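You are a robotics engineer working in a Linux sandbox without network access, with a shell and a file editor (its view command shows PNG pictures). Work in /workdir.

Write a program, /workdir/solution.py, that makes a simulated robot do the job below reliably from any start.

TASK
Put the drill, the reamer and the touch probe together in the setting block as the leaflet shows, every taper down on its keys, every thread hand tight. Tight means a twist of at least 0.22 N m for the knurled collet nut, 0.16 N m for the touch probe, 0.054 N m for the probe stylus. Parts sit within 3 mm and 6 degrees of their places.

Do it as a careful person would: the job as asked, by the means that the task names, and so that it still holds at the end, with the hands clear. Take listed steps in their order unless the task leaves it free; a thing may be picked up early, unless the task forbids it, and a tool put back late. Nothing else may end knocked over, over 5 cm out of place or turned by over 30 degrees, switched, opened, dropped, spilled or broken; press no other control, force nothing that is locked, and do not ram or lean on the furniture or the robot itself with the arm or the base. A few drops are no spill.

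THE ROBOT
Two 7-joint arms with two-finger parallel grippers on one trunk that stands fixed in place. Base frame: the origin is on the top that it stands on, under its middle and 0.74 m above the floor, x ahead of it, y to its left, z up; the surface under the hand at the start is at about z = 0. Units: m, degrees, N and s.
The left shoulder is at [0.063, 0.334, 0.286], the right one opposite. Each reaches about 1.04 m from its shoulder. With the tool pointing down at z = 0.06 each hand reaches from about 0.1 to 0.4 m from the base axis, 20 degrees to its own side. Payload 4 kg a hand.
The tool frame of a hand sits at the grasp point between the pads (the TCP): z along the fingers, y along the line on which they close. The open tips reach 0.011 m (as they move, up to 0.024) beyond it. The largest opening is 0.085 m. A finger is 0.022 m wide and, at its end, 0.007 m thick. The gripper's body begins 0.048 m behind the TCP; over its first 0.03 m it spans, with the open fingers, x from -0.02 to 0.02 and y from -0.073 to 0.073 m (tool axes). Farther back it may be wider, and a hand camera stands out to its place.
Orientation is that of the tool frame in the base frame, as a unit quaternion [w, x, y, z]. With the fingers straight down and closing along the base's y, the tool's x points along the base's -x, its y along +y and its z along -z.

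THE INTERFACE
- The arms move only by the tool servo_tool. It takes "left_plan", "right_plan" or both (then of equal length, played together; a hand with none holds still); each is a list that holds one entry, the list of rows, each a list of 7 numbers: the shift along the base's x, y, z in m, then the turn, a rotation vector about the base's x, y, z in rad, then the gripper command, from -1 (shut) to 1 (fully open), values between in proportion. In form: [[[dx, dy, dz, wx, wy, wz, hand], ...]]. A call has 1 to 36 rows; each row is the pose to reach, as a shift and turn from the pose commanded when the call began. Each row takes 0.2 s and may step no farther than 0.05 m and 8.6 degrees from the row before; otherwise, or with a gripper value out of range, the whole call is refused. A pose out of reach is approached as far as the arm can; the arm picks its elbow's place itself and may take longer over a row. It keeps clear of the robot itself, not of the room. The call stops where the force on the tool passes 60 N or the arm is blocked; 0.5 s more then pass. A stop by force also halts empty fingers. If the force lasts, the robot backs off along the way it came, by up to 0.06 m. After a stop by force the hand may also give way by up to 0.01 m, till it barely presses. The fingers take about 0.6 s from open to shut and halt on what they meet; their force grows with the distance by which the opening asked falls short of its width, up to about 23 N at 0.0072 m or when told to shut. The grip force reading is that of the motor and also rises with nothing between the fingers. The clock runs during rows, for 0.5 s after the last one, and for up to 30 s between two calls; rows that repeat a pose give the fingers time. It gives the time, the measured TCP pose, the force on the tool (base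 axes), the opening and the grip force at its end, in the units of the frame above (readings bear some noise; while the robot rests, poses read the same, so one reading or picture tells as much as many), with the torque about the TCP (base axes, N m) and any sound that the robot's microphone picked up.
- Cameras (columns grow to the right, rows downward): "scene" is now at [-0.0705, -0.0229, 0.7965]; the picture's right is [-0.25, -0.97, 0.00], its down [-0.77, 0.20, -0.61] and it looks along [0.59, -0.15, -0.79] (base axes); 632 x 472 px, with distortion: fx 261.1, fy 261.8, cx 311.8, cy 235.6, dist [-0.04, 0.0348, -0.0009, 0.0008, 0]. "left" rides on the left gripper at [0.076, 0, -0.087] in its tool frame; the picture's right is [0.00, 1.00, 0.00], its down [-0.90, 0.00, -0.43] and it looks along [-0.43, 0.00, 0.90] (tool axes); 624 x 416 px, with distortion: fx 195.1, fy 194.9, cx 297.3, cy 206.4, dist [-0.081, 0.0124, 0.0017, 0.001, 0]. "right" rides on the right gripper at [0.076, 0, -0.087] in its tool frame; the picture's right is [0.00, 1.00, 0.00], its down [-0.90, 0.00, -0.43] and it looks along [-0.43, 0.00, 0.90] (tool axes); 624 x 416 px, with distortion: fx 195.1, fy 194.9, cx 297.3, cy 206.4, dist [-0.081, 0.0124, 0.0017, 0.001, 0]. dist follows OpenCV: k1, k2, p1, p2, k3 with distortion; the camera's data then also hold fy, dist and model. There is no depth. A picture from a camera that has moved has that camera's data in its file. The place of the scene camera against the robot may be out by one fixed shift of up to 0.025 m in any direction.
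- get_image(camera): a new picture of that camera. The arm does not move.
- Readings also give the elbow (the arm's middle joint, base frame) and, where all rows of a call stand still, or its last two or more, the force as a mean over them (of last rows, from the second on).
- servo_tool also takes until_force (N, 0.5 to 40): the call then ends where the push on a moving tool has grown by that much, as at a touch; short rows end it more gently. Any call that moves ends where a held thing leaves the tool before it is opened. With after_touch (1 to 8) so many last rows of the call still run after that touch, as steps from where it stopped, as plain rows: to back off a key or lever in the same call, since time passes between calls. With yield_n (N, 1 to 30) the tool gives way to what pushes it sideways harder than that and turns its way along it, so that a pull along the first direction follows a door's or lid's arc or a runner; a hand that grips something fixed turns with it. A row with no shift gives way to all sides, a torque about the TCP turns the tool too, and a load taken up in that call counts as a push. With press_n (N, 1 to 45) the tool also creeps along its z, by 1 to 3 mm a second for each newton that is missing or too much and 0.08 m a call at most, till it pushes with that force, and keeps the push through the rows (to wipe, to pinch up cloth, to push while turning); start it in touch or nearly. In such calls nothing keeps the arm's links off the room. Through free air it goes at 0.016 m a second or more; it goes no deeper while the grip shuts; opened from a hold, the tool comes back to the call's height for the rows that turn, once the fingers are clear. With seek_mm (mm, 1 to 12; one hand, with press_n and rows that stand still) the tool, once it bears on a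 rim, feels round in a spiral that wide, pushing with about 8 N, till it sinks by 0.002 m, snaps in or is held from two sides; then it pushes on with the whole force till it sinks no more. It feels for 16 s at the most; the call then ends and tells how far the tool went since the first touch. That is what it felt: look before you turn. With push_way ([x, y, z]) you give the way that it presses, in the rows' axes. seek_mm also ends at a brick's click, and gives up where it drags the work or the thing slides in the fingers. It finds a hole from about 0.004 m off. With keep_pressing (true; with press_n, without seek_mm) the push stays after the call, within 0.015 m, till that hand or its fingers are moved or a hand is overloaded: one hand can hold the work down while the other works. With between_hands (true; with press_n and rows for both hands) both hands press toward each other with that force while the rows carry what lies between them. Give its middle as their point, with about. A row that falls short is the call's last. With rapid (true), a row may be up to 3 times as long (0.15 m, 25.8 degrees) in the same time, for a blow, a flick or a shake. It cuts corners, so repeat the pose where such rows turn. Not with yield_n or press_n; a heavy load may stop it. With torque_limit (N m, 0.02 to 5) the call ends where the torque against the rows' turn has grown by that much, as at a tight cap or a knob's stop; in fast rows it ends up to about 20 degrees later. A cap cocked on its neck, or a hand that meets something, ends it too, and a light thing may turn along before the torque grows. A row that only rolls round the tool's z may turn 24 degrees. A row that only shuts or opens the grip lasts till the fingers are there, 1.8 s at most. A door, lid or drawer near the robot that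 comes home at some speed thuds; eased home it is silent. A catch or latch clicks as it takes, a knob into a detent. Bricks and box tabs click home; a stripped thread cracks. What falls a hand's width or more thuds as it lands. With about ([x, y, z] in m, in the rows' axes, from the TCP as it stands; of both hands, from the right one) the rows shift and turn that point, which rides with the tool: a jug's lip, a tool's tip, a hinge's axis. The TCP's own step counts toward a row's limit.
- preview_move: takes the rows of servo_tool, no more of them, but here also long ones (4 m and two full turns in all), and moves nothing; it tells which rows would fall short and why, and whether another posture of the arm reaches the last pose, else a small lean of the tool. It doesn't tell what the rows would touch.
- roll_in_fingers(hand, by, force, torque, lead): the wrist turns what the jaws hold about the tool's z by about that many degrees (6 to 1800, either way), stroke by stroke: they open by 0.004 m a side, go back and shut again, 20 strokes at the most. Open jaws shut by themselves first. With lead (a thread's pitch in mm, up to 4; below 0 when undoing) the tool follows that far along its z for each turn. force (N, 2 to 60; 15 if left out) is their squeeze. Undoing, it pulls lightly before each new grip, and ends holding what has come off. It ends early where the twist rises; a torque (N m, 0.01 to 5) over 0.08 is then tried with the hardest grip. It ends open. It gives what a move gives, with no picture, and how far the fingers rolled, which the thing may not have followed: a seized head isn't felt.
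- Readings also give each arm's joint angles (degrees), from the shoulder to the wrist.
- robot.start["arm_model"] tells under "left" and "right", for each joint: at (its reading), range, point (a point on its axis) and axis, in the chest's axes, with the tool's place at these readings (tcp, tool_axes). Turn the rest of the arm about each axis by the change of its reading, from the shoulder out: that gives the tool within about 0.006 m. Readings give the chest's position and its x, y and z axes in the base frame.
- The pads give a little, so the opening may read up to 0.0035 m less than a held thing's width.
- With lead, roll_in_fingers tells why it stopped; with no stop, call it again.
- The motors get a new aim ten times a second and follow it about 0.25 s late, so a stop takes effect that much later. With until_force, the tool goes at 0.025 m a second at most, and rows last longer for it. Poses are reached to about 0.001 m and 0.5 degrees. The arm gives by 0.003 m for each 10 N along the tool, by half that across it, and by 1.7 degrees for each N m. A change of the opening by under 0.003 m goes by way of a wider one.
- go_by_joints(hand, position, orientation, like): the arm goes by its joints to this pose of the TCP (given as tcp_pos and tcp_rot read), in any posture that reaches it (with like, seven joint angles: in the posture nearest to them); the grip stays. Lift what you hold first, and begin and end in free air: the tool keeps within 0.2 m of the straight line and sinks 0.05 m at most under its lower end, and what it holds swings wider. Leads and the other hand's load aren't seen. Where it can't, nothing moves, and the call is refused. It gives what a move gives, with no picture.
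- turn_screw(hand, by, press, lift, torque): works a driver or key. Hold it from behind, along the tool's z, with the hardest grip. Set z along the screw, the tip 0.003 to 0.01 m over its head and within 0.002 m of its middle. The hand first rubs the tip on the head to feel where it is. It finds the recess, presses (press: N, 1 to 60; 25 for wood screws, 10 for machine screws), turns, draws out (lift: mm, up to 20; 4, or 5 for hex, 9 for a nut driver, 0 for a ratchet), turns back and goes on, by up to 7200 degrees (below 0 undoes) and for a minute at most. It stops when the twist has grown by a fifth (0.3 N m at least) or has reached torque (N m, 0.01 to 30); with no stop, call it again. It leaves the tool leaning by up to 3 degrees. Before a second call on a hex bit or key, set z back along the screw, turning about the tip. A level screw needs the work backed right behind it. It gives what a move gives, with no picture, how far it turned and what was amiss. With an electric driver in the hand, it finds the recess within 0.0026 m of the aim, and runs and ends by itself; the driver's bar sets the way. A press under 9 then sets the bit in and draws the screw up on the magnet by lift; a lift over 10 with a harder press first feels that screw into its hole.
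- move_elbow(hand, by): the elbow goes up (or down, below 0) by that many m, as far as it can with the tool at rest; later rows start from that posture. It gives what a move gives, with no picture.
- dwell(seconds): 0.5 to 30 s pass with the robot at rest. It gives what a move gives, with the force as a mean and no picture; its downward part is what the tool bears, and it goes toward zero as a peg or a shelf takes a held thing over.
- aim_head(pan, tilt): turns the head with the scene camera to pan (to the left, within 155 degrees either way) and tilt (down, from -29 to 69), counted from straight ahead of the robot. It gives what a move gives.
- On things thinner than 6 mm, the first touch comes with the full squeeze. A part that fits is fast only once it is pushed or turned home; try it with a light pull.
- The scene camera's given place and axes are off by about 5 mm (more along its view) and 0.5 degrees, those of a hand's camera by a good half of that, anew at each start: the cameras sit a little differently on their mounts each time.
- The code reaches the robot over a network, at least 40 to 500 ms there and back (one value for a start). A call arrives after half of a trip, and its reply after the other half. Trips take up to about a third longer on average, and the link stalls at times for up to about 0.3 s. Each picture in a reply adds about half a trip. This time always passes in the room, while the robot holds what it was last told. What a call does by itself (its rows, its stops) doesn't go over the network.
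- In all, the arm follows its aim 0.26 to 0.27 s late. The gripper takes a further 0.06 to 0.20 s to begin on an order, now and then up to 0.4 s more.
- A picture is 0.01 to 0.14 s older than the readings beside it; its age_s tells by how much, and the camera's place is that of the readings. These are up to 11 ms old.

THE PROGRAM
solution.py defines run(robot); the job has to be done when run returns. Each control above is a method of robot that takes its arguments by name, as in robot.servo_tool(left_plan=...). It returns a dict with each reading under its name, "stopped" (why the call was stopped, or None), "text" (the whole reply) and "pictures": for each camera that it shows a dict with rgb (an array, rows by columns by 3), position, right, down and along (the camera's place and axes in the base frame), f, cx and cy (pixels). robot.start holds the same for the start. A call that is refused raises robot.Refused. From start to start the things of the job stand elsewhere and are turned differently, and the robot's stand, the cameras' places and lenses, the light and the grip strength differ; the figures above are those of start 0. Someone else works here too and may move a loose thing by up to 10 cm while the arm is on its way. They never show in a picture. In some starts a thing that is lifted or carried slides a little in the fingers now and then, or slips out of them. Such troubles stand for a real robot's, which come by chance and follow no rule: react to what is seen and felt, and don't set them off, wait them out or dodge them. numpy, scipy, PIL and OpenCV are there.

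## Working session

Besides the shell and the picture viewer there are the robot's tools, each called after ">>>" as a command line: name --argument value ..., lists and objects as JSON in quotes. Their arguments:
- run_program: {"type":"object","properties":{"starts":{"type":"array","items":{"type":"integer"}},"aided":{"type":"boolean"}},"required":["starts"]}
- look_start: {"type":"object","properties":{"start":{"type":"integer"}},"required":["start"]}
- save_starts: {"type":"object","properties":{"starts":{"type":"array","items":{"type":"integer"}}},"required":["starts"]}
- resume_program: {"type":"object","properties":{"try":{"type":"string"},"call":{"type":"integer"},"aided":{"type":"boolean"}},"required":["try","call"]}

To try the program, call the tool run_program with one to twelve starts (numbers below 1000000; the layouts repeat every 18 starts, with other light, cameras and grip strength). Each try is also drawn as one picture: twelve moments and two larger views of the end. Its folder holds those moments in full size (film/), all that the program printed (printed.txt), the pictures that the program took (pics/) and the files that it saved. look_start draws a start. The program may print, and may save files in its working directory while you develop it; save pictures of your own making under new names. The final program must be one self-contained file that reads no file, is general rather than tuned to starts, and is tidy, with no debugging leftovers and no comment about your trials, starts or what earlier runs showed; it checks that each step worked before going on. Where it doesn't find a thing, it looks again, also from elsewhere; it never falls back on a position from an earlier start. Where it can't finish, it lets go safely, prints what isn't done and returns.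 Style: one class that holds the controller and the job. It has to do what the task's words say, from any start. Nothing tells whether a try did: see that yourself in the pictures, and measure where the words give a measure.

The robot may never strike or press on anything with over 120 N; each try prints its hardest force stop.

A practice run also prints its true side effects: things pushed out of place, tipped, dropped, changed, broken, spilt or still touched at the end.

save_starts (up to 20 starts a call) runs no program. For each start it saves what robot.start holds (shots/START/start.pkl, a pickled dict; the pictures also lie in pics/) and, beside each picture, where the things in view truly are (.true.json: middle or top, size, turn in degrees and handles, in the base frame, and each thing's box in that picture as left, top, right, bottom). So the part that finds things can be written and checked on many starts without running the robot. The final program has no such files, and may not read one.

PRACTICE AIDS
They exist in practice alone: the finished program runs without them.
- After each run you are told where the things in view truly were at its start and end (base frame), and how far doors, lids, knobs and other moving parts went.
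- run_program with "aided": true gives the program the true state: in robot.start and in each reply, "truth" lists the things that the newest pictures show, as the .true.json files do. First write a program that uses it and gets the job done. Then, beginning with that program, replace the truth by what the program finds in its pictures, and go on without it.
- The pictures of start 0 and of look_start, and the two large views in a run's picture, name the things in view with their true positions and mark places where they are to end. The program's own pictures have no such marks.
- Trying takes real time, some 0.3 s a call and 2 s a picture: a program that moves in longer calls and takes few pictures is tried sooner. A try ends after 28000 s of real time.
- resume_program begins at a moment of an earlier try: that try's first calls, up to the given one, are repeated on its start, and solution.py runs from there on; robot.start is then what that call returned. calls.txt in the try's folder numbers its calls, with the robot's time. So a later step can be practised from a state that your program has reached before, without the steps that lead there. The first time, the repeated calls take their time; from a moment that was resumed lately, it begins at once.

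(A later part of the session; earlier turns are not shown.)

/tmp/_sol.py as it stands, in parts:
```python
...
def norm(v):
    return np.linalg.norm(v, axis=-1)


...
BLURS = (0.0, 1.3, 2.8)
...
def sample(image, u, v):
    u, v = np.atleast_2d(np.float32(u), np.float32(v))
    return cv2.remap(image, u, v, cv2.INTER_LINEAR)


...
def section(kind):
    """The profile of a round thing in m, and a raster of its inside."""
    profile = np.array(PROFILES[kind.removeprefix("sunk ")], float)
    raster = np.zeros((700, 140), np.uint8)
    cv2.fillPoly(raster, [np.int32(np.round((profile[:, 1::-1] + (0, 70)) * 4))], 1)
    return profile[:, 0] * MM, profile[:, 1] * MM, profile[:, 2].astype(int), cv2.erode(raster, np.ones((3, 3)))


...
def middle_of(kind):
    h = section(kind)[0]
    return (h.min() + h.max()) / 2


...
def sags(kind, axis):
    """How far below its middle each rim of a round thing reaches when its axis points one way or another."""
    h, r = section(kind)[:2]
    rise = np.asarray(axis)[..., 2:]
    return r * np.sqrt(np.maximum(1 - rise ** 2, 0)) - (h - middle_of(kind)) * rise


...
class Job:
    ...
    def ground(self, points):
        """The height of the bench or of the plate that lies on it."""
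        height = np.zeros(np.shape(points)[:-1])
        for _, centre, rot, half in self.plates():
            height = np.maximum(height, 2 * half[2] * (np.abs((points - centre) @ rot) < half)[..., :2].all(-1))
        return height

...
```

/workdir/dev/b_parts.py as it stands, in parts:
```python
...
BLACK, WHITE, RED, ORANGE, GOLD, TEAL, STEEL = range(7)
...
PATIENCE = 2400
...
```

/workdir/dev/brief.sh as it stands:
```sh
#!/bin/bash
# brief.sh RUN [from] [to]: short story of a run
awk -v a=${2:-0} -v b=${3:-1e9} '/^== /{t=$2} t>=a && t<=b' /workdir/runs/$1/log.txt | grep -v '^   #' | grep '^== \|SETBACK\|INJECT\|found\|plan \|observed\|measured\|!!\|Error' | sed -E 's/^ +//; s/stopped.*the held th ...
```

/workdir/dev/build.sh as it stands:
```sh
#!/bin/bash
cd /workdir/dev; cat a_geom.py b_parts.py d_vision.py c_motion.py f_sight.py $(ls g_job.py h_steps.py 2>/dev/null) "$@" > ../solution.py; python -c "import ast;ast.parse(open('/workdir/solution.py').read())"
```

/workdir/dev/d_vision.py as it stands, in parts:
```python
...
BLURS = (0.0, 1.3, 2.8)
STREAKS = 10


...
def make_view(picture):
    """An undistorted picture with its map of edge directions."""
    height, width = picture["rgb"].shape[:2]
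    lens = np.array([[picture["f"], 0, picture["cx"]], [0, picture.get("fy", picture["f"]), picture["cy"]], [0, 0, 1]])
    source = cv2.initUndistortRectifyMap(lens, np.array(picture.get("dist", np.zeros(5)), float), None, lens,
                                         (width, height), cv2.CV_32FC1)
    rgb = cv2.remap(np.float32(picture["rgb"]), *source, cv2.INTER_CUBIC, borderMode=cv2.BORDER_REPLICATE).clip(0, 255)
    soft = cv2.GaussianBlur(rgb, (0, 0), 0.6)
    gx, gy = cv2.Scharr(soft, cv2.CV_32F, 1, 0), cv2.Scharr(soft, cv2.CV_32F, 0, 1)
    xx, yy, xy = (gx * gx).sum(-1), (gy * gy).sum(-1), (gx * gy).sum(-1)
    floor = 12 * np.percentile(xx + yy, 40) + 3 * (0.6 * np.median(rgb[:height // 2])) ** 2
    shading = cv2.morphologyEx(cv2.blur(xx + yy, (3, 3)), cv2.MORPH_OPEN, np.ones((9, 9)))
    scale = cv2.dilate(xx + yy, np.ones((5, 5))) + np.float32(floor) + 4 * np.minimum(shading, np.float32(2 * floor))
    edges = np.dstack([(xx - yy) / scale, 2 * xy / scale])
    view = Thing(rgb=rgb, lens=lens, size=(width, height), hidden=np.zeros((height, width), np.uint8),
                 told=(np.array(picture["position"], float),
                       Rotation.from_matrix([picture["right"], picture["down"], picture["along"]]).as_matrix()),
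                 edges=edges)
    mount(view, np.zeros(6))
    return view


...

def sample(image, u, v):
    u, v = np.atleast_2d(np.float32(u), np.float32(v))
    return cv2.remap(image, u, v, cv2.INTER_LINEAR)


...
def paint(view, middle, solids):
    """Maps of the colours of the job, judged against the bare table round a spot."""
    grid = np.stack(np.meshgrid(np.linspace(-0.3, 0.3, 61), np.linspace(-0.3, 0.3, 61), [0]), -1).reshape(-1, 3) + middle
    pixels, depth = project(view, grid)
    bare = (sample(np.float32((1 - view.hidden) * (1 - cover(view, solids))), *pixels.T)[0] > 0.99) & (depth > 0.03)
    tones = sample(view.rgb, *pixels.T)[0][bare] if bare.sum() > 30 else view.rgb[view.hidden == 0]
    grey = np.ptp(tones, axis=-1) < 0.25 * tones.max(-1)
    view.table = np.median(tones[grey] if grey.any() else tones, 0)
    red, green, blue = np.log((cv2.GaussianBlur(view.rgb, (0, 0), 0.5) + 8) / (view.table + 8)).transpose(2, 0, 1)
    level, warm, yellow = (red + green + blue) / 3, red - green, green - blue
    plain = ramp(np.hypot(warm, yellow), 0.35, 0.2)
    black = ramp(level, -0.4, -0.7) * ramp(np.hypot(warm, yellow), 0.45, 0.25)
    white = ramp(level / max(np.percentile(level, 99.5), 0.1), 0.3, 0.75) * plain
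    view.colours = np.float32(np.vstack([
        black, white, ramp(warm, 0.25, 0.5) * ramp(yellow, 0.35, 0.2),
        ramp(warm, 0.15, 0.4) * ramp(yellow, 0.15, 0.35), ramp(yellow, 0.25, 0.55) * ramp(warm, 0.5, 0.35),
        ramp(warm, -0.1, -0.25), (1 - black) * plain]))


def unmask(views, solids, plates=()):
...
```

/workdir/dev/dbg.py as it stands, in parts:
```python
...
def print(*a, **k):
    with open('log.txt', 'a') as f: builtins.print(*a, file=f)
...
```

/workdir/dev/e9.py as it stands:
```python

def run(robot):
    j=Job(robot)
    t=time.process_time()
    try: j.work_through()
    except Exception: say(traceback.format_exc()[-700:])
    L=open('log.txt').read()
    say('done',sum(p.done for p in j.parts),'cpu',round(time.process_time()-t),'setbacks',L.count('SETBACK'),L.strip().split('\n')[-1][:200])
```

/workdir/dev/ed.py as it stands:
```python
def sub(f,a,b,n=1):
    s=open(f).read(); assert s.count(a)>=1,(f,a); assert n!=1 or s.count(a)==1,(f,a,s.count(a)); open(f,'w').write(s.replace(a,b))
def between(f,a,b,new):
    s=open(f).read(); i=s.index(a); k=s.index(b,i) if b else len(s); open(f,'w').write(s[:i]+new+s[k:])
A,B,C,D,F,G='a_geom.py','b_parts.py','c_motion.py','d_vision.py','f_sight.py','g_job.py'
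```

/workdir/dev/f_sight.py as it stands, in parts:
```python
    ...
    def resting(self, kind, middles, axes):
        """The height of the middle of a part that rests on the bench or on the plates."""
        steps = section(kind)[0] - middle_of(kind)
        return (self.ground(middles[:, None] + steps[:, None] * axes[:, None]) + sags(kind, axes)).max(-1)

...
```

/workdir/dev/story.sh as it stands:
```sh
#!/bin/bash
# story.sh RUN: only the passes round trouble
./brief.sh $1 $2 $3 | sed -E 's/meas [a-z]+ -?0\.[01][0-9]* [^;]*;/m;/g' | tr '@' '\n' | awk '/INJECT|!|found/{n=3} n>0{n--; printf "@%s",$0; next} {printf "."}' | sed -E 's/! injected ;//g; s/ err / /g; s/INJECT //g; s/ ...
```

```bash
cd /workdir/dev; python - <<'EOF'
import cv2,numpy as np,time
cv2.setNumThreads(1)
r=np.random.default_rng(0); u=np.float32(r.uniform(0,600,(4000,1))+r.uniform(0,20,(4000,73))); v=np.float32(r.uniform(0,400,(4000,1))+r.uniform(0,20,(4000,73)))
for dt in (np.float32,np.int16,np.uint8):
  for ch in (1,3):
    im=r.uniform(0,100,(416,624,ch)).astype(dt); t=time.process_time()
    for _ in range(50): o=cv2.remap(im,u,v,cv2.INTER_LINEAR); o=o*np.float32(0.1)
    print(dt.__name__,ch,round((time.process_time()-t)/50*1000,2),o.dtype)
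EOF
grep -n "\.rgb\|\.edges\|\.colours\|\.tints\|\.maps\|\.open\b\|\.table" d_vision.py f_sight.py g_job.py | cut -c1-170
```

```text
float32 1 2.37 float32
float32 3 5.4 float32
int16 1 2.39 float32
int16 3 5.16 float32
uint8 1 1.67 float32
uint8 3 2.9 float32
d_vision.py:88:    tones = sample(view.rgb, *pixels.T)[0][bare] if bare.sum() > 30 else view.rgb[view.hidden == 0]
d_vision.py:90:    view.table = np.median(tones[grey] if grey.any() else tones, 0)
d_vision.py:91:    red, green, blue = np.log((cv2.GaussianBlur(view.rgb, (0, 0), 0.5) + 8) / (view.table + 8)).transpose(2, 0, 1)
d_vision.py:96:    view.colours = np.float32(np.vstack([
d_vision.py:105:        view.open = np.float32((1 - view.hidden) * (1 - cover(view, solids, 1)))
d_vision.py:106:        view.tints = view.colours.copy()
d_vision.py:110:            view.open *= 1 - whole + cv2.erode(top, np.ones((3, 3)))
d_vision.py:111:            black = view.tints[:view.size[1]]
d_vision.py:113:        view.open[:2], view.open[-2:], view.open[:, :2], view.open[:, -2:] = 0, 0, 0, 0
d_vision.py:114:        edges = view.edges * view.open[..., None]
d_vision.py:115:        view.maps = [np.dstack([cv2.GaussianBlur(edges, (0, 0), s) * np.float32(np.hypot(1, s)) if s else edges, view.open])
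d_vision.py:248:    found = sample(view.maps[level], u, v)
d_vision.py:253:    colour = sample(view.tints, u[:, n:], v[:, n:] + pattern.colours * view.size[1]) * pattern.gains + pattern.bases
d_vision.py:309:    return view.colours[colour * view.size[1]:(colour + 1) * view.size[1]] * view.open
d_vision.py:350:                           for image in (norm(view.maps[0][..., :2]), view.open)] for view in views], 0)
d_vision.py:419:        tones, visible = seen_at(view, np.log(view.rgb.mean(-1) + 30), points), seen_at(view, view.open, points)
```

```bash
cd /workdir/dev; mkdir -p bak1; cp ?_*.py bak1/; cat > /tmp/p4.py <<'EOF'
from ed import *
sub(D,"view = Thing(rgb=rgb, lens=lens,","view = Thing(rgb=np.uint8(rgb + 0.5), lens=lens,")
sub(D,"                 edges=edges)","                 edges=np.float16(edges))")
sub(D,'''def sample(image, u, v):
    u, v = np.atleast_2d(np.float32(u), np.float32(v))
    return cv2.remap(image, u, v, cv2.INTER_LINEAR)''','''def sample(image, u, v, outside=0):
    u, v = np.atleast_2d(np.float32(u), np.float32(v))
    return cv2.remap(image, u, v, cv2.INTER_LINEAR, borderValue=(outside,) * 3)''')
sub(D,"cv2.GaussianBlur(view.rgb, (0, 0), 0.5)","cv2.GaussianBlur(np.float32(view.rgb), (0, 0), 0.5)")
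sub(D,'''    view.table = np.median(tones[grey] if grey.any() else tones, 0)''','''    table = np.median(tones[grey] if grey.any() else tones, 0)''')
sub(D,"(view.table + 8)","(table + 8)")
sub(D,"    view.colours = np.float32(np.vstack([","    view.colours = np.uint8(255 * np.array([")
sub(D,'''(1 - black) * plain]))
''','''(1 - black) * plain]))
    view.black = view.colours[BLACK].copy()
''')
sub(D,"        view.tints = view.colours.copy()\n","        view.colours[BLACK] = view.black\n")
sub(D,'''            black = view.tints[:view.size[1]]
            black[top > 0] = np.minimum(black[top > 0], 0.35)
''','''            view.colours[BLACK, top > 0] = np.minimum(view.black[top > 0], 90)
''')
between(D,"        view.maps = [np.dstack(","\n\n\n# ----",'''        blurred = [cv2.GaussianBlur(edges, (0, 0), s) * np.float32(np.hypot(1, s)) if s else edges for s in BLURS]
        view.maps = [np.uint8(np.clip(MAP_ZERO + 0.5 + MAP_ONE * np.dstack([image, view.open]), 0, 255)) for image in blurred]''')
sub(D,"STREAKS = 10\n","MAP_ZERO, MAP_ONE = 128, 80\nSTREAKS = 10\n")
sub(D,"    found = sample(view.maps[level], u, v)\n","    found = (sample(view.maps[level], u, v, MAP_ZERO) - np.float32(MAP_ZERO)) / MAP_ONE\n")
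sub(D,"    colour = sample(view.tints, u[:, n:], v[:, n:] + pattern.colours * view.size[1]) * pattern.gains + pattern.bases\n",
'''    colour = sample(view.colours.reshape(-1, view.size[0]), u[:, n:], v[:, n:] + pattern.colours * view.size[1])
    colour = colour * (pattern.gains / 255) + pattern.bases
''')
sub(D,"view.colours[colour * view.size[1]:(colour + 1) * view.size[1]] * view.open","view.colours[colour] * view.open / 255")
sub(D,"(norm(view.maps[0][..., :2]), view.open)","(norm(view.edges * view.open[..., None]), view.open)")
sub(F,'''        steps = section(kind)[0] - middle_of(kind)
        return (self.ground(middles[:, None] + steps[:, None] * axes[:, None]) + sags(kind, axes)).max(-1)''',
'''        steps, heights = section(kind)[0] - middle_of(kind), []
        for some in np.array_split(np.c_[middles, axes][:, None], len(axes) // 4000 + 1):
            heights.append((self.ground(some[..., :3] + steps[:, None] * some[..., 3:]) + sags(kind, some[:, 0, 3:])).max(-1))
        return np.concatenate(heights)''')
EOF
PYTHONPATH=. python /tmp/p4.py; python t31.py 026_start120 | grep -v hole
```

```text
base (91, 91)
16 views (220, 219)
focus (242, 242)
   found chuck 0.22 at [218.8, -125.5, 23.1] tilt 89
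   found chuck 0.19 at [77.2, -167.3, 23.0] tilt 90
   found nut 0.53 at [342.7, -254.0, 13.5] tilt 0
   found nut 0.51 at [265.8, -396.4, 13.5] tilt 0
   found probe 0.45 at [411.3, -8.7, 21.0] tilt 0
   found shank 0.18 at [314.0, -51.8, 24.4] tilt 93
   found collet 0.29 at [404.0, -108.5, 17.0] tilt 0
   found collet 0.27 at [421.2, -367.5, 17.0] tilt 0
find (252, 317) 96.619532341 CacheInfo(hits=16697, misses=960, maxsize=None, currsize=960)
```

```bash
cd /workdir/dev; ./build.sh dbg.py e9.py; ./story.sh 026_start120
```

```text
.@0;found chuck 0.22 at [218,-125,23] 89;found chuck 0.2 at [77,-167,23] 90;found nut 0.53 at [342,-254,13] 0;found nut 0.51 at [265,-396,13] 0;found probe 0.45 at [411,-8,21] 0;found shank 0.18 at [314,-51,24] 93;found collet 0.29 at [404,-108,17] 0;found collet 0.28 at [421,-367,17] 0;@115;obs chuck 0.24 at [218,-124,22] 88;plan chuck right 75 0.012 2.3 0.066 5.9 seat;@152;!! go_by_joints it found no way there; nothing moved;@179;meas chuck 0.39 0.0835 at [307,-116,78] 0;meas chuck 0.4 0.0835 at [307,-116,78] 0;@221;meas chuck 0.36 0.077 at [307,-116,72] 0;meas chuck 0.38 0.077 at [307,-116,72] 0;@236;obs chuck 0.24 at [77,-167,23] 90;plan chuck right 75 0.012 3.3 0.066 10.2 seat;! the chuck has moved ;@272;obs chuck 0.13 at [26,-167,22] 89;found chuck 0.23 at [19,-206,22] 88;@297;obs chuck 0.24 at [19,-206,22] 88;plan chuck right 55 0.012 0.0 0.066 1.7 seat;@348;.................................
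```

>>> run_program --starts '[134,126,137,139,140,142,127,129]'

```text
start 134: the program ran to its end; ended at 1503 s after 522 calls; force stops 0; side effects: none; picture: runs/027_start134/film.png
truly, at the start (base frame, m): collet chuck middle [0.368, -0.029, 0.023], turned 119.0 degrees; collet middle [0.483, -0.146, 0.017], turned -106.0 degrees; collet chuck middle [0.306, 0.095, 0.023], turned 138.0 degrees; collet middle [0.132, -0.209, 0.017], turned 85.0 degrees; twist drill middle [0.46, -0.356, 0.049], turned -43.0 degrees; reamer middle [0.419, -0.401, 0.042], turned -43.0 degrees; probe shank middle [0.123, 0.211, 0.019], turned 14.0 degrees; knurled collet nut middle [0.225, -0.282, 0.014], turned -156.0 degrees; knurled collet nut middle [0.065, -0.098, 0.014], turned -43.0 degrees; touch probe middle [0.242, -0.152, 0.021], turned -135.0 degrees; probe stylus middle [0.378, -0.445, 0.043], turned -43.0 degrees; tool board middle [0.419, -0.401, 0.011], turned -43.0 degrees; leaflet middle [0.685, -0.302, 0.133], turned -43.0 degrees
truly, at the end (base frame, m): collet chuck middle [0.236, -0.046, 0.073], turned 134.0 degrees; collet chuck middle [0.308, -0.117, 0.073], turned 134.0 degrees; collet middle [0.308, -0.117, 0.125], turned 99.0 degrees; twist drill middle [0.236, -0.046, 0.153], turned 16.0 degrees; reamer middle [0.308, -0.117, 0.146], turned 15.0 degrees; probe shank middle [0.378, -0.187, 0.068], turned -45.0 degrees; knurled collet nut middle [0.308, -0.117, 0.133], turned -162.0 degrees; knurled collet nut middle [0.236, -0.046, 0.133], turned -37.0 degrees; touch probe middle [0.378, -0.187, 0.129], turned -149.0 degrees; probe stylus middle [0.378, -0.187, 0.172], turned 18.0 degrees
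done 11 cpu 191 setbacks 0 All parts are seated and the threads are tight.

start 126: the program ran to its end; ended at 1585 s after 582 calls; force stops 0; side effects: none; picture: runs/027_start126/film.png
truly, at the start (base frame, m): collet chuck middle [0.302, -0.032, 0.023], turned -89.0 degrees; collet middle [0.289, -0.275, 0.017], turned -30.0 degrees; collet chuck middle [0.231, -0.124, 0.035], turned -29.0 degrees; collet middle [0.176, 0.132, 0.017], turned -177.0 degrees; twist drill middle [0.543, -0.413, 0.049], turned -40.0 degrees; reamer middle [0.505, -0.459, 0.042], turned -40.0 degrees; probe shank middle [0.39, -0.055, 0.018], turned -174.0 degrees; knurled collet nut middle [0.191, -0.261, 0.014], turned -123.0 degrees; knurled collet nut middle [0.274, -0.391, 0.014], turned -159.0 degrees; touch probe middle [0.176, -0.41, 0.021], turned -66.0 degrees; probe stylus middle [0.466, -0.505, 0.043], turned -40.0 degrees; tool board middle [0.505, -0.459, 0.011], turned -40.0 degrees
truly, at the end (base frame, m): collet chuck middle [0.272, -0.152, 0.073], turned 136.0 degrees; collet chuck middle [0.343, -0.222, 0.073], turned 135.0 degrees; twist drill middle [0.272, -0.152, 0.153], turned 35.0 degrees; reamer middle [0.343, -0.222, 0.146], turned -15.0 degrees; probe shank middle [0.413, -0.293, 0.068], turned 137.0 degrees; knurled collet nut middle [0.272, -0.152, 0.133], turned -128.0 degrees; knurled collet nut middle [0.343, -0.222, 0.133], turned -171.0 degrees; touch probe middle [0.413, -0.293, 0.129], turned -62.0 degrees; probe stylus middle [0.413, -0.293, 0.172], turned -6.0 degrees
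done 11 cpu 214 setbacks 2 All parts are seated and the threads are tight.

start 137: the program ran to its end; ended at 1405 s after 504 calls; force stops 0; side effects: none; picture: runs/027_start137/film.png
truly, at the start (base frame, m): collet chuck middle [0.432, -0.106, 0.023], turned -54.0 degrees; collet middle [0.075, -0.201, 0.017], turned -151.0 degrees; collet chuck middle [0.289, -0.313, 0.02], turned -55.0 degrees; collet middle [0.268, -0.346, 0.017], turned -100.0 degrees; twist drill middle [0.622, -0.406, 0.049], turned -70.0 degrees; reamer middle [0.566, -0.427, 0.042], turned -70.0 degrees; probe shank middle [0.311, 0.087, 0.019], turned -111.0 degrees; knurled collet nut middle [0.373, -0.059, 0.014], turned -44.0 degrees; knurled collet nut middle [0.315, -0.403, 0.014], turned -137.0 degrees; touch probe middle [0.253, -0.207, 0.021], turned -171.0 degrees; probe stylus middle [0.51, -0.447, 0.043], turned -70.0 degrees; tool board middle [0.566, -0.427, 0.011], turned -70.0 degrees; leaflet middle [0.724, -0.232, 0.133], turned -55.0 degrees
truly, at the end (base frame, m): collet chuck middle [0.308, -0.117, 0.073], turned -46.0 degrees; collet chuck middle [0.378, -0.187, 0.073], turned -47.0 degrees; twist drill middle [0.308, -0.117, 0.153], turned -18.0 degrees; reamer middle [0.378, -0.187, 0.146], turned -27.0 degrees; probe shank middle [0.449, -0.258, 0.068], turned 135.0 degrees; knurled collet nut middle [0.308, -0.117, 0.133], turned -71.0 degrees; knurled collet nut middle [0.378, -0.187, 0.133], turned -117.0 degrees; touch probe middle [0.449, -0.258, 0.129], turned 142.0 degrees; probe stylus middle [0.449, -0.258, 0.172], turned -42.0 degrees
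done 11 cpu 189 setbacks 0 All parts are seated and the threads are tight.

start 139: the program ran to its end; ended at 1467 s after 462 calls; force stops 0; side effects: none; picture: runs/027_start139/film.png
truly, at the start (base frame, m): collet chuck middle [0.131, -0.061, 0.023], turned -72.0 degrees; collet middle [0.285, -0.247, 0.017], turned -40.0 degrees; collet chuck middle [0.24, -0.002, 0.023], turned 120.0 degrees; collet middle [0.422, -0.192, 0.017], turned -93.0 degrees; twist drill middle [0.524, -0.409, 0.049], turned -43.0 degrees; reamer middle [0.484, -0.453, 0.042], turned -43.0 degrees; probe shank middle [0.255, -0.07, 0.023], turned -142.0 degrees; knurled collet nut middle [0.302, -0.362, 0.014], turned -162.0 degrees; knurled collet nut middle [0.531, -0.29, 0.014], turned 49.0 degrees; touch probe middle [0.412, -0.102, 0.021], turned -159.0 degrees; probe stylus middle [0.443, -0.497, 0.043], turned -43.0 degrees; tool board middle [0.484, -0.453, 0.011], turned -43.0 degrees; taper carrier middle [0.204, 0.066, 0.037], turned -51.0 degrees
truly, at the end (base frame, m): collet chuck middle [0.273, -0.153, 0.073], turned -44.0 degrees; collet middle [0.343, -0.223, 0.125], turned -26.0 degrees; collet chuck middle [0.343, -0.223, 0.073], turned -44.0 degrees; collet middle [0.272, -0.153, 0.125], turned -81.0 degrees; twist drill middle [0.272, -0.153, 0.153], turned 2.0 degrees; reamer middle [0.343, -0.224, 0.146], turned 2.0 degrees; probe shank middle [0.414, -0.293, 0.068], turned -46.0 degrees; knurled collet nut middle [0.343, -0.223, 0.133], turned -158.0 degrees; knurled collet nut middle [0.273, -0.153, 0.133], turned 66.0 degrees; touch probe middle [0.414, -0.293, 0.129], turned 153.0 degrees; probe stylus middle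 [0.414, -0.293, 0.172], turned -14.0 degrees
done 11 cpu 269 setbacks 0 All parts are seated and the threads are tight.

start 140: the program ran to its end; ended at 1359 s after 473 calls; force stops 0; side effects: none; picture: runs/027_start140/film.png
truly, at the start (base frame, m): collet chuck middle [0.122, -0.242, 0.023], turned -136.0 degrees; collet middle [0.347, 0.06, 0.017], turned 171.0 degrees; collet chuck middle [0.232, -0.204, 0.023], turned 48.0 degrees; collet middle [0.364, -0.298, 0.017], turned -32.0 degrees; twist drill middle [0.603, -0.324, 0.049], turned -46.0 degrees; reamer middle [0.56, -0.366, 0.042], turned -46.0 degrees; probe shank middle [0.216, -0.098, 0.019], turned 137.0 degrees; knurled collet nut middle [0.43, -0.512, 0.014], turned -119.0 degrees; knurled collet nut middle [0.468, -0.146, 0.014], turned -88.0 degrees; touch probe middle [0.323, -0.403, 0.021], turned -83.0 degrees; probe stylus middle [0.517, -0.408, 0.043], turned -46.0 degrees; taper carrier middle [0.176, -0.028, 0.037], turned -45.0 degrees; tool board middle [0.56, -0.366, 0.011], turned -46.0 degrees
truly, at the end (base frame, m): collet chuck middle [0.378, -0.187, 0.073], turned 136.0 degrees; collet middle [0.307, -0.117, 0.125], turned 151.0 degrees; collet chuck middle [0.308, -0.117, 0.073], turned -46.0 degrees; collet middle [0.378, -0.187, 0.125], turned -15.0 degrees; twist drill middle [0.307, -0.118, 0.153], turned -4.0 degrees; reamer middle [0.378, -0.187, 0.146], turned -15.0 degrees; probe shank middle [0.449, -0.258, 0.068], turned -47.0 degrees; knurled collet nut middle [0.378, -0.187, 0.133], turned -80.0 degrees; knurled collet nut middle [0.308, -0.117, 0.133], turned -114.0 degrees; touch probe middle [0.449, -0.258,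 0.129], turned -71.0 degrees; probe stylus middle [0.449, -0.258, 0.172], turned -2.0 degrees
done 11 cpu 221 setbacks 2 All parts are seated and the threads are tight.

start 142: the program ran to its end; ended at 1436 s after 481 calls; force stops 0; side effects: none; picture: runs/027_start142/film.png
truly, at the start (base frame, m): collet chuck middle [0.134, 0.041, 0.023], turned -135.0 degrees; collet middle [0.341, -0.393, 0.017], turned 3.0 degrees; collet chuck middle [0.211, -0.287, 0.023], turned -46.0 degrees; collet middle [0.273, -0.195, 0.017], turned 153.0 degrees; twist drill middle [0.613, -0.356, 0.049], turned -45.0 degrees; reamer middle [0.57, -0.398, 0.042], turned -45.0 degrees; probe shank middle [0.405, -0.095, 0.023], turned 115.0 degrees; knurled collet nut middle [0.151, -0.236, 0.014], turned 157.0 degrees; knurled collet nut middle [0.453, -0.351, 0.014], turned -40.0 degrees; touch probe middle [0.335, -0.271, 0.021], turned 47.0 degrees; probe stylus middle [0.528, -0.44, 0.043], turned -45.0 degrees; leaflet middle [0.758, -0.22, 0.133], turned -49.0 degrees; tool board middle [0.57, -0.398, 0.011], turned -45.0 degrees; taper carrier middle [0.147, -0.029, 0.037], turned -41.0 degrees
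truly, at the end (base frame, m): collet chuck middle [0.308, -0.117, 0.073], turned 134.0 degrees; collet middle [0.307, -0.117, 0.125], turned 74.0 degrees; collet chuck middle [0.379, -0.188, 0.073], turned -45.0 degrees; collet middle [0.379, -0.188, 0.125], turned 153.0 degrees; twist drill middle [0.308, -0.117, 0.153], turned -1.0 degrees; reamer middle [0.379, -0.187, 0.146], turned -17.0 degrees; probe shank middle [0.449, -0.258, 0.068], turned 133.0 degrees; knurled collet nut middle [0.379, -0.188, 0.133], turned 151.0 degrees; knurled collet nut middle [0.308, -0.117, 0.133], turned -23.0 degrees; touch probe middle [0.449, -0.258, 0.129], turned -2.0 degrees; probe stylus middle [0.449, -0.258, 0.172], turned -17.0 degrees
done 11 cpu 220 setbacks 0 All parts are seated and the threads are tight.

start 127: the program ran to its end; ended at 1827 s after 493 calls; force stops 0; side effects: none; picture: runs/027_start127/film.png
truly, at the start (base frame, m): collet chuck middle [0.279, -0.034, 0.022], turned 151.0 degrees; collet middle [0.344, -0.229, 0.017], turned -37.0 degrees; collet chuck middle [0.418, -0.061, 0.023], turned 138.0 degrees; collet middle [0.138, -0.202, 0.017], turned 2.0 degrees; twist drill middle [0.552, -0.342, 0.049], turned -19.0 degrees; reamer middle [0.532, -0.399, 0.042], turned -19.0 degrees; probe shank middle [0.371, 0.14, 0.018], turned -69.0 degrees; knurled collet nut middle [0.309, -0.315, 0.014], turned 99.0 degrees; knurled collet nut middle [0.4, -0.509, 0.014], turned 89.0 degrees; touch probe middle [0.186, -0.295, 0.021], turned -110.0 degrees; probe stylus middle [0.513, -0.456, 0.043], turned -19.0 degrees; tool board middle [0.532, -0.399, 0.011], turned -19.0 degrees; taper carrier middle [0.246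, 0.039, 0.037], turned -71.0 degrees; leaflet middle [0.781, -0.287, 0.133], turned -39.0 degrees
truly, at the end (base frame, m): collet chuck middle [0.378, -0.188, 0.073], turned 134.0 degrees; collet middle [0.378, -0.188, 0.125], turned -41.0 degrees; collet chuck middle [0.307, -0.117, 0.073], turned -45.0 degrees; twist drill middle [0.308, -0.117, 0.153], turned 39.0 degrees; reamer middle [0.378, -0.188, 0.146], turned 10.0 degrees; probe shank middle [0.449, -0.258, 0.068], turned 136.0 degrees; knurled collet nut middle [0.378, -0.188, 0.133], turned 93.0 degrees; knurled collet nut middle [0.307, -0.117, 0.133], turned 142.0 degrees; touch probe middle [0.449, -0.258, 0.129], turned -81.0 degrees; probe stylus middle [0.449, -0.258, 0.172], turned 12.0 degrees
done 11 cpu 190 setbacks 0 All parts are seated and the threads are tight.

start 129: the program ran to its end; ended at 1501 s after 520 calls; force stops 0; side effects: none; picture: runs/027_start129/film.png
truly, at the start (base frame, m): collet chuck middle [0.069, -0.183, 0.023], turned 170.0 degrees; collet middle [0.492, -0.015, 0.017], turned 20.0 degrees; collet chuck middle [0.268, -0.255, 0.023], turned 87.0 degrees; collet middle [0.131, -0.292, 0.017], turned 32.0 degrees; twist drill middle [0.581, -0.378, 0.049], turned -39.0 degrees; reamer middle [0.544, -0.424, 0.042], turned -39.0 degrees; probe shank middle [0.294, 0.214, 0.019], turned -26.0 degrees; knurled collet nut middle [0.408, -0.09, 0.014], turned -73.0 degrees; knurled collet nut middle [0.502, -0.188, 0.014], turned -132.0 degrees; touch probe middle [0.261, -0.3, 0.021], turned -116.0 degrees; probe stylus middle [0.506, -0.471, 0.043], turned -39.0 degrees; tool board middle [0.544, -0.424, 0.011], turned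 -39.0 degrees; taper carrier middle [0.198, 0.051, 0.037], turned -55.0 degrees
truly, at the end (base frame, m): collet chuck middle [0.308, -0.117, 0.073], turned -45.0 degrees; collet middle [0.307, -0.117, 0.125], turned -23.0 degrees; collet chuck middle [0.378, -0.188, 0.073], turned 134.0 degrees; collet middle [0.378, -0.188, 0.125], turned 106.0 degrees; twist drill middle [0.307, -0.117, 0.153], turned 24.0 degrees; reamer middle [0.378, -0.188, 0.146], turned -12.0 degrees; probe shank middle [0.449, -0.259, 0.068], turned -44.0 degrees; knurled collet nut middle [0.308, -0.117, 0.133], turned -81.0 degrees; knurled collet nut middle [0.378, -0.188, 0.133], turned -161.0 degrees; touch probe middle [0.449, -0.259, 0.129], turned -72.0 degrees; probe stylus middle [0.449, -0.259, 0.172], turned -9.0 degrees
done 11 cpu 218 setbacks 1 All parts are seated and the threads are tight.
```

```bash
cd /workdir/dev; for r in 126 140 129; do echo "-- $r"; ./story.sh 027_start$r 100; done; grep -h "SETBACK" ../runs/027_*/log.txt | cut -c1-200; grep -c "rolled" ../runs/027_*/log.txt | tr '\n' ' '; grep -h "roll_in_fingers" ../runs/027_start134/log.txt | cut -c1-330
```

```text
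-- 126
..............@521;obs collet 0.32 at [175,131,17] 0;plan collet right 0 0.03 0.0 0.045 0.6 seat;! the collet has slipped out ;@549;found collet 0.24 at [170,132,17] 0;obs collet 0.21 at [170,133,17] 0;plan collet right 0 0.03 0.0 0.045 0.5 seat;@602;@618;meas collet 0.28 0.1075 at [272,-152,124] 0;meas collet 0.35 0.1075 at [272,-152,124] 0;................@1167;obs probe 0.52 at [176,-410,21] 0;plan probe left 20 0.016 1.3 0.064 1.9 seat;! the left arm SLIP;@1200;found probe 0.41 at [219,-431,20] 135;obs probe 0.57 at [220,-431,19] 135;plan probe right 75 0.016 2.5 0.064 4.6 seat;@1299;!! go_by_joints it found no way there; nothing moved;@1314;meas probe 0.57 0.1125 at [413,-293,133] 0;meas probe 0.53 0.1125 at [413,-293,133] 0;@1425;meas probe 0.47 0.1095 at [413,-293,130] 0;meas probe 0.42 0.1095 at [413,-293,130] 0;....
-- 140
.@101;obs chuck 0.28 at [232,-203,23] 90;plan chuck right 55 0.012 0.0 0.066 1.7 seat;! the chuck is not between the fingers ;@157;found chuck 0.26 at [161,-173,22] 88;obs chuck 0.21 at [160,-173,23] 89;plan chuck right 65 0.012 0.6 0.066 2.3 seat;@209;!! go_by_joints it found no way there; nothing moved;@232;meas chuck 0.32 0.084 at [307,-117,79] 0;meas chuck 0.28 0.0825 at [307,-117,77] 0;@260;meas chuck 0.32 0.077 at [307,-117,72] 0;meas chuck 0.37 0.077 at [307,-117,72] 0;.@309;! the right arm SLIP;@318;meas chuck 0.27 0.083 at [378,-188,78] 0;meas chuck 0.38 0.083 at [378,-188,78] 0;@354;meas chuck 0.39 0.083 at [378,-188,78] 0;meas chuck 0.37 0.083 at [378,-188,78] 0;...............................
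-- 129
............@444;m;m;m;m;m;found collet 0.13 at [130,-293,17] 0;obs collet 0.24 at [490,-15,17] 0;plan collet left 0 0.03 0.0 0.045 0.5 seat;@608;@624;meas collet 0.46 0.1075 at [306,-117,124] 0;meas collet 0.34 0.1075 at [306,-117,124] 0;@630;! the left arm SLIP;@651;obs collet 0.17 at [131,-293,17] 0;plan collet right 48 0.0295 1.3 0.045 2.3 seat;@708;........@855;obs nut 0.04 at [355,-111,22] 89;found nut 0.56 at [427,-19,13] 0;@869;obs nut 0.46 at [427,-18,13] 0;plan nut right 0 0.016 0.0 0.063 0.5 seat;@897;............
SETBACK the collet has slipped out 
SETBACK the left arm stopped: stopped in row 4 (left hand): the held thing left the tool; the commanded pose is now the measured one 
SETBACK the left arm stopped: stopped (left hand): the held thing left the tool; the commanded pose is now the measured one 
SETBACK the chuck is not between the fingers 
SETBACK the right arm stopped: stopped in row 5 (right hand): the held thing left the tool; the commanded pose is now the measured one 
../runs/027_start126/log.txt:8 ../runs/027_start127/log.txt:12 ../runs/027_start129/log.txt:8 ../runs/027_start134/log.txt:8 ../runs/027_start137/log.txt:8 ../runs/027_start139/log.txt:8 ../runs/027_start140/log.txt:8 ../runs/027_start142/log.txt:8    #395 t923.2 l roll_in_fingers {'by': 900,'lead': 1.5,'torque': 0.4} -> [236.5,-45.7,153.9] F[0.8,0.4,-0.4] Mz-0.03 o64.4 {'fingers rolled': 900.0,'strokes': 6}
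   #396 t959.9 l roll_in_fingers {'by': 900,'lead': 1.5,'torque': 0.4} -> [236.7,-45.2,152.6] F[-0.2,-0.2,0.3] Mz0.02 o64.4 {'stopped': 'the twist at the wrist rose to the torque asked for','fingers rolled': 211.0,'strokes': 4}
   #426 t1076.0 l roll_in_fingers {'by': 900,'lead': 1.5,'torque': 0.4} -> [307.6,-116.7,154.6] F[-0.3,0.1,-0.4] Mz0.0 o64.1 {'fingers rolled': 900.0,'strokes': 6}
   #427 t1105.2 l roll_in_fingers {'by': 900,'lead': 1.5,'torque': 0.4} -> [308.1,-116.8,154.1] F[-0.2,-0.1,-0.8] Mz-0.03 o64.1 {'stopped': 'the twist at the wrist rose to the torque asked for','fingers rolled': 210.0,'strokes': 3}
   #477 t1266.6 l roll_in_fingers {'by': 900,'lead': 1.5,'torque': 0.33} -> [378.2,-187.9,142.4] F[0.2,-0.3,1.0] Mz0.05 o66.4 {'fingers rolled': 870.0,'strokes': 6}
   #478 t1304.1 l roll_in_fingers {'by': 900,'lead': 1.5,'torque': 0.33} -> [378.5,-187.6,142.3] F[1.0,-0.6,-0.2] Mz0.01 o65.1 {'stopped': 'the twist at the wrist rose to the torque asked for','fingers rolled': 199.0,'strokes': 4}
   #511 t1433.9 r roll_in_fingers {'by': 900,'lead': 0.7,'torque': 0.11} -> [378.5,-187.6,178.2] F[0.5,-0.6,1.0] Mz0.02 o19.6 {'fingers rolled': 800.0,'strokes': 5}
   #512 t1479.3 r roll_in_fingers {'by': 900,'lead': 0.7,'torque': 0.11} -> [378.2,-187.2,177.1] F[-0.3,0.7,0.4] Mz-0.01 o19.6 {'stopped': 'the twist at the wrist rose to the torque asked for','fingers rolled': 270.0,'strokes': 5}
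```

View /workdir/runs/027_start134/film.png

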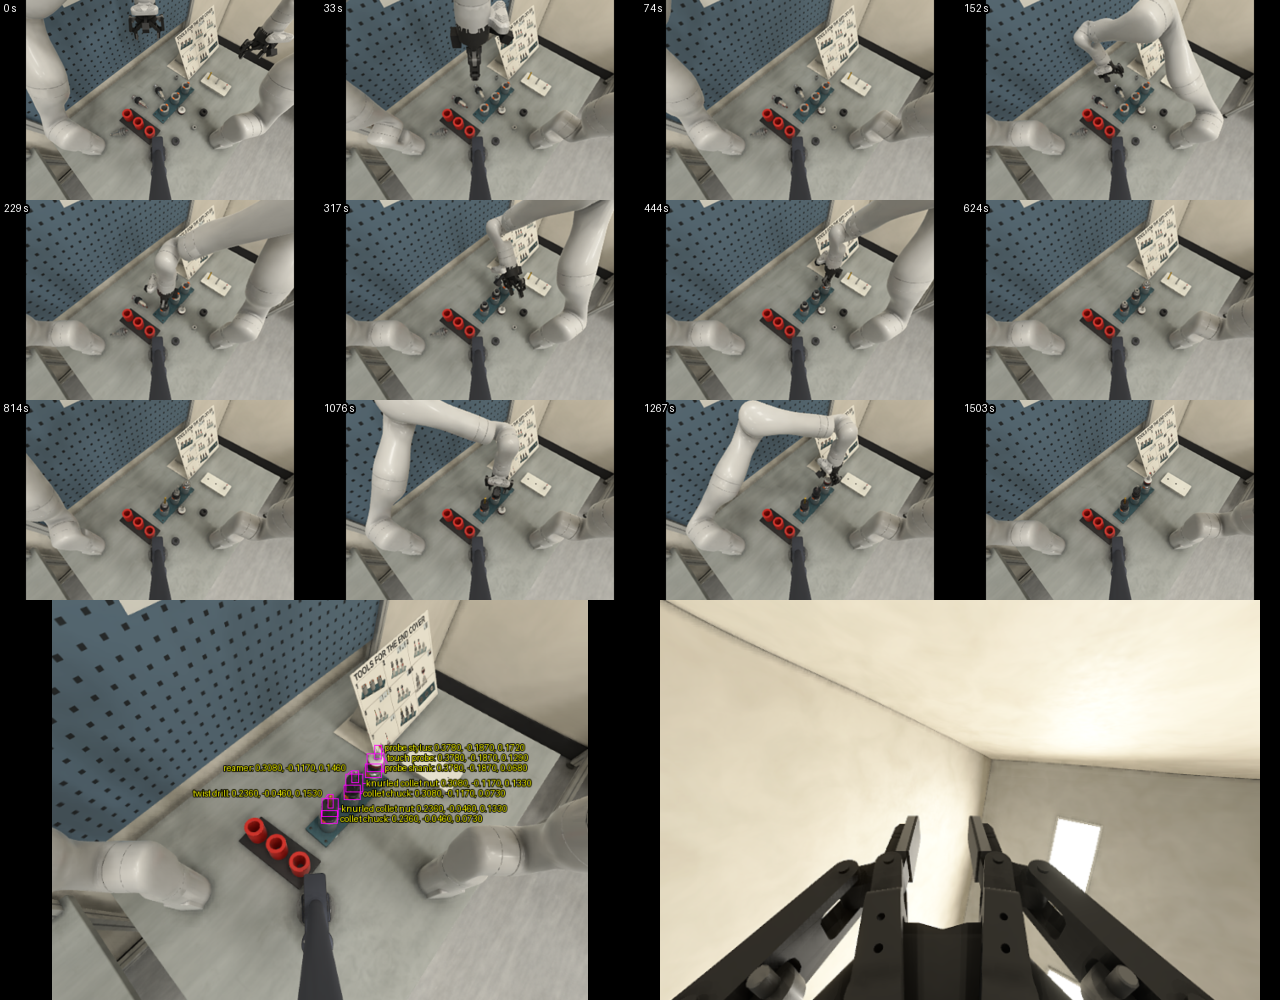

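```bash
cd /workdir/dev; cat > cfg_drop.py <<'EOF'

DROP=dict(chuck=.2,shank=.3,collet=.4,drill=.6,reamer=.6,nut=.5,probe=.7,stylus=1); SLID=(); PATIENCE=1600
EOF
./build.sh dbg.py inj.py cfg_drop.py e9.py; rm -f ../runs/02[0-4]_*/pics/*.png
```

```text
(no output)
```

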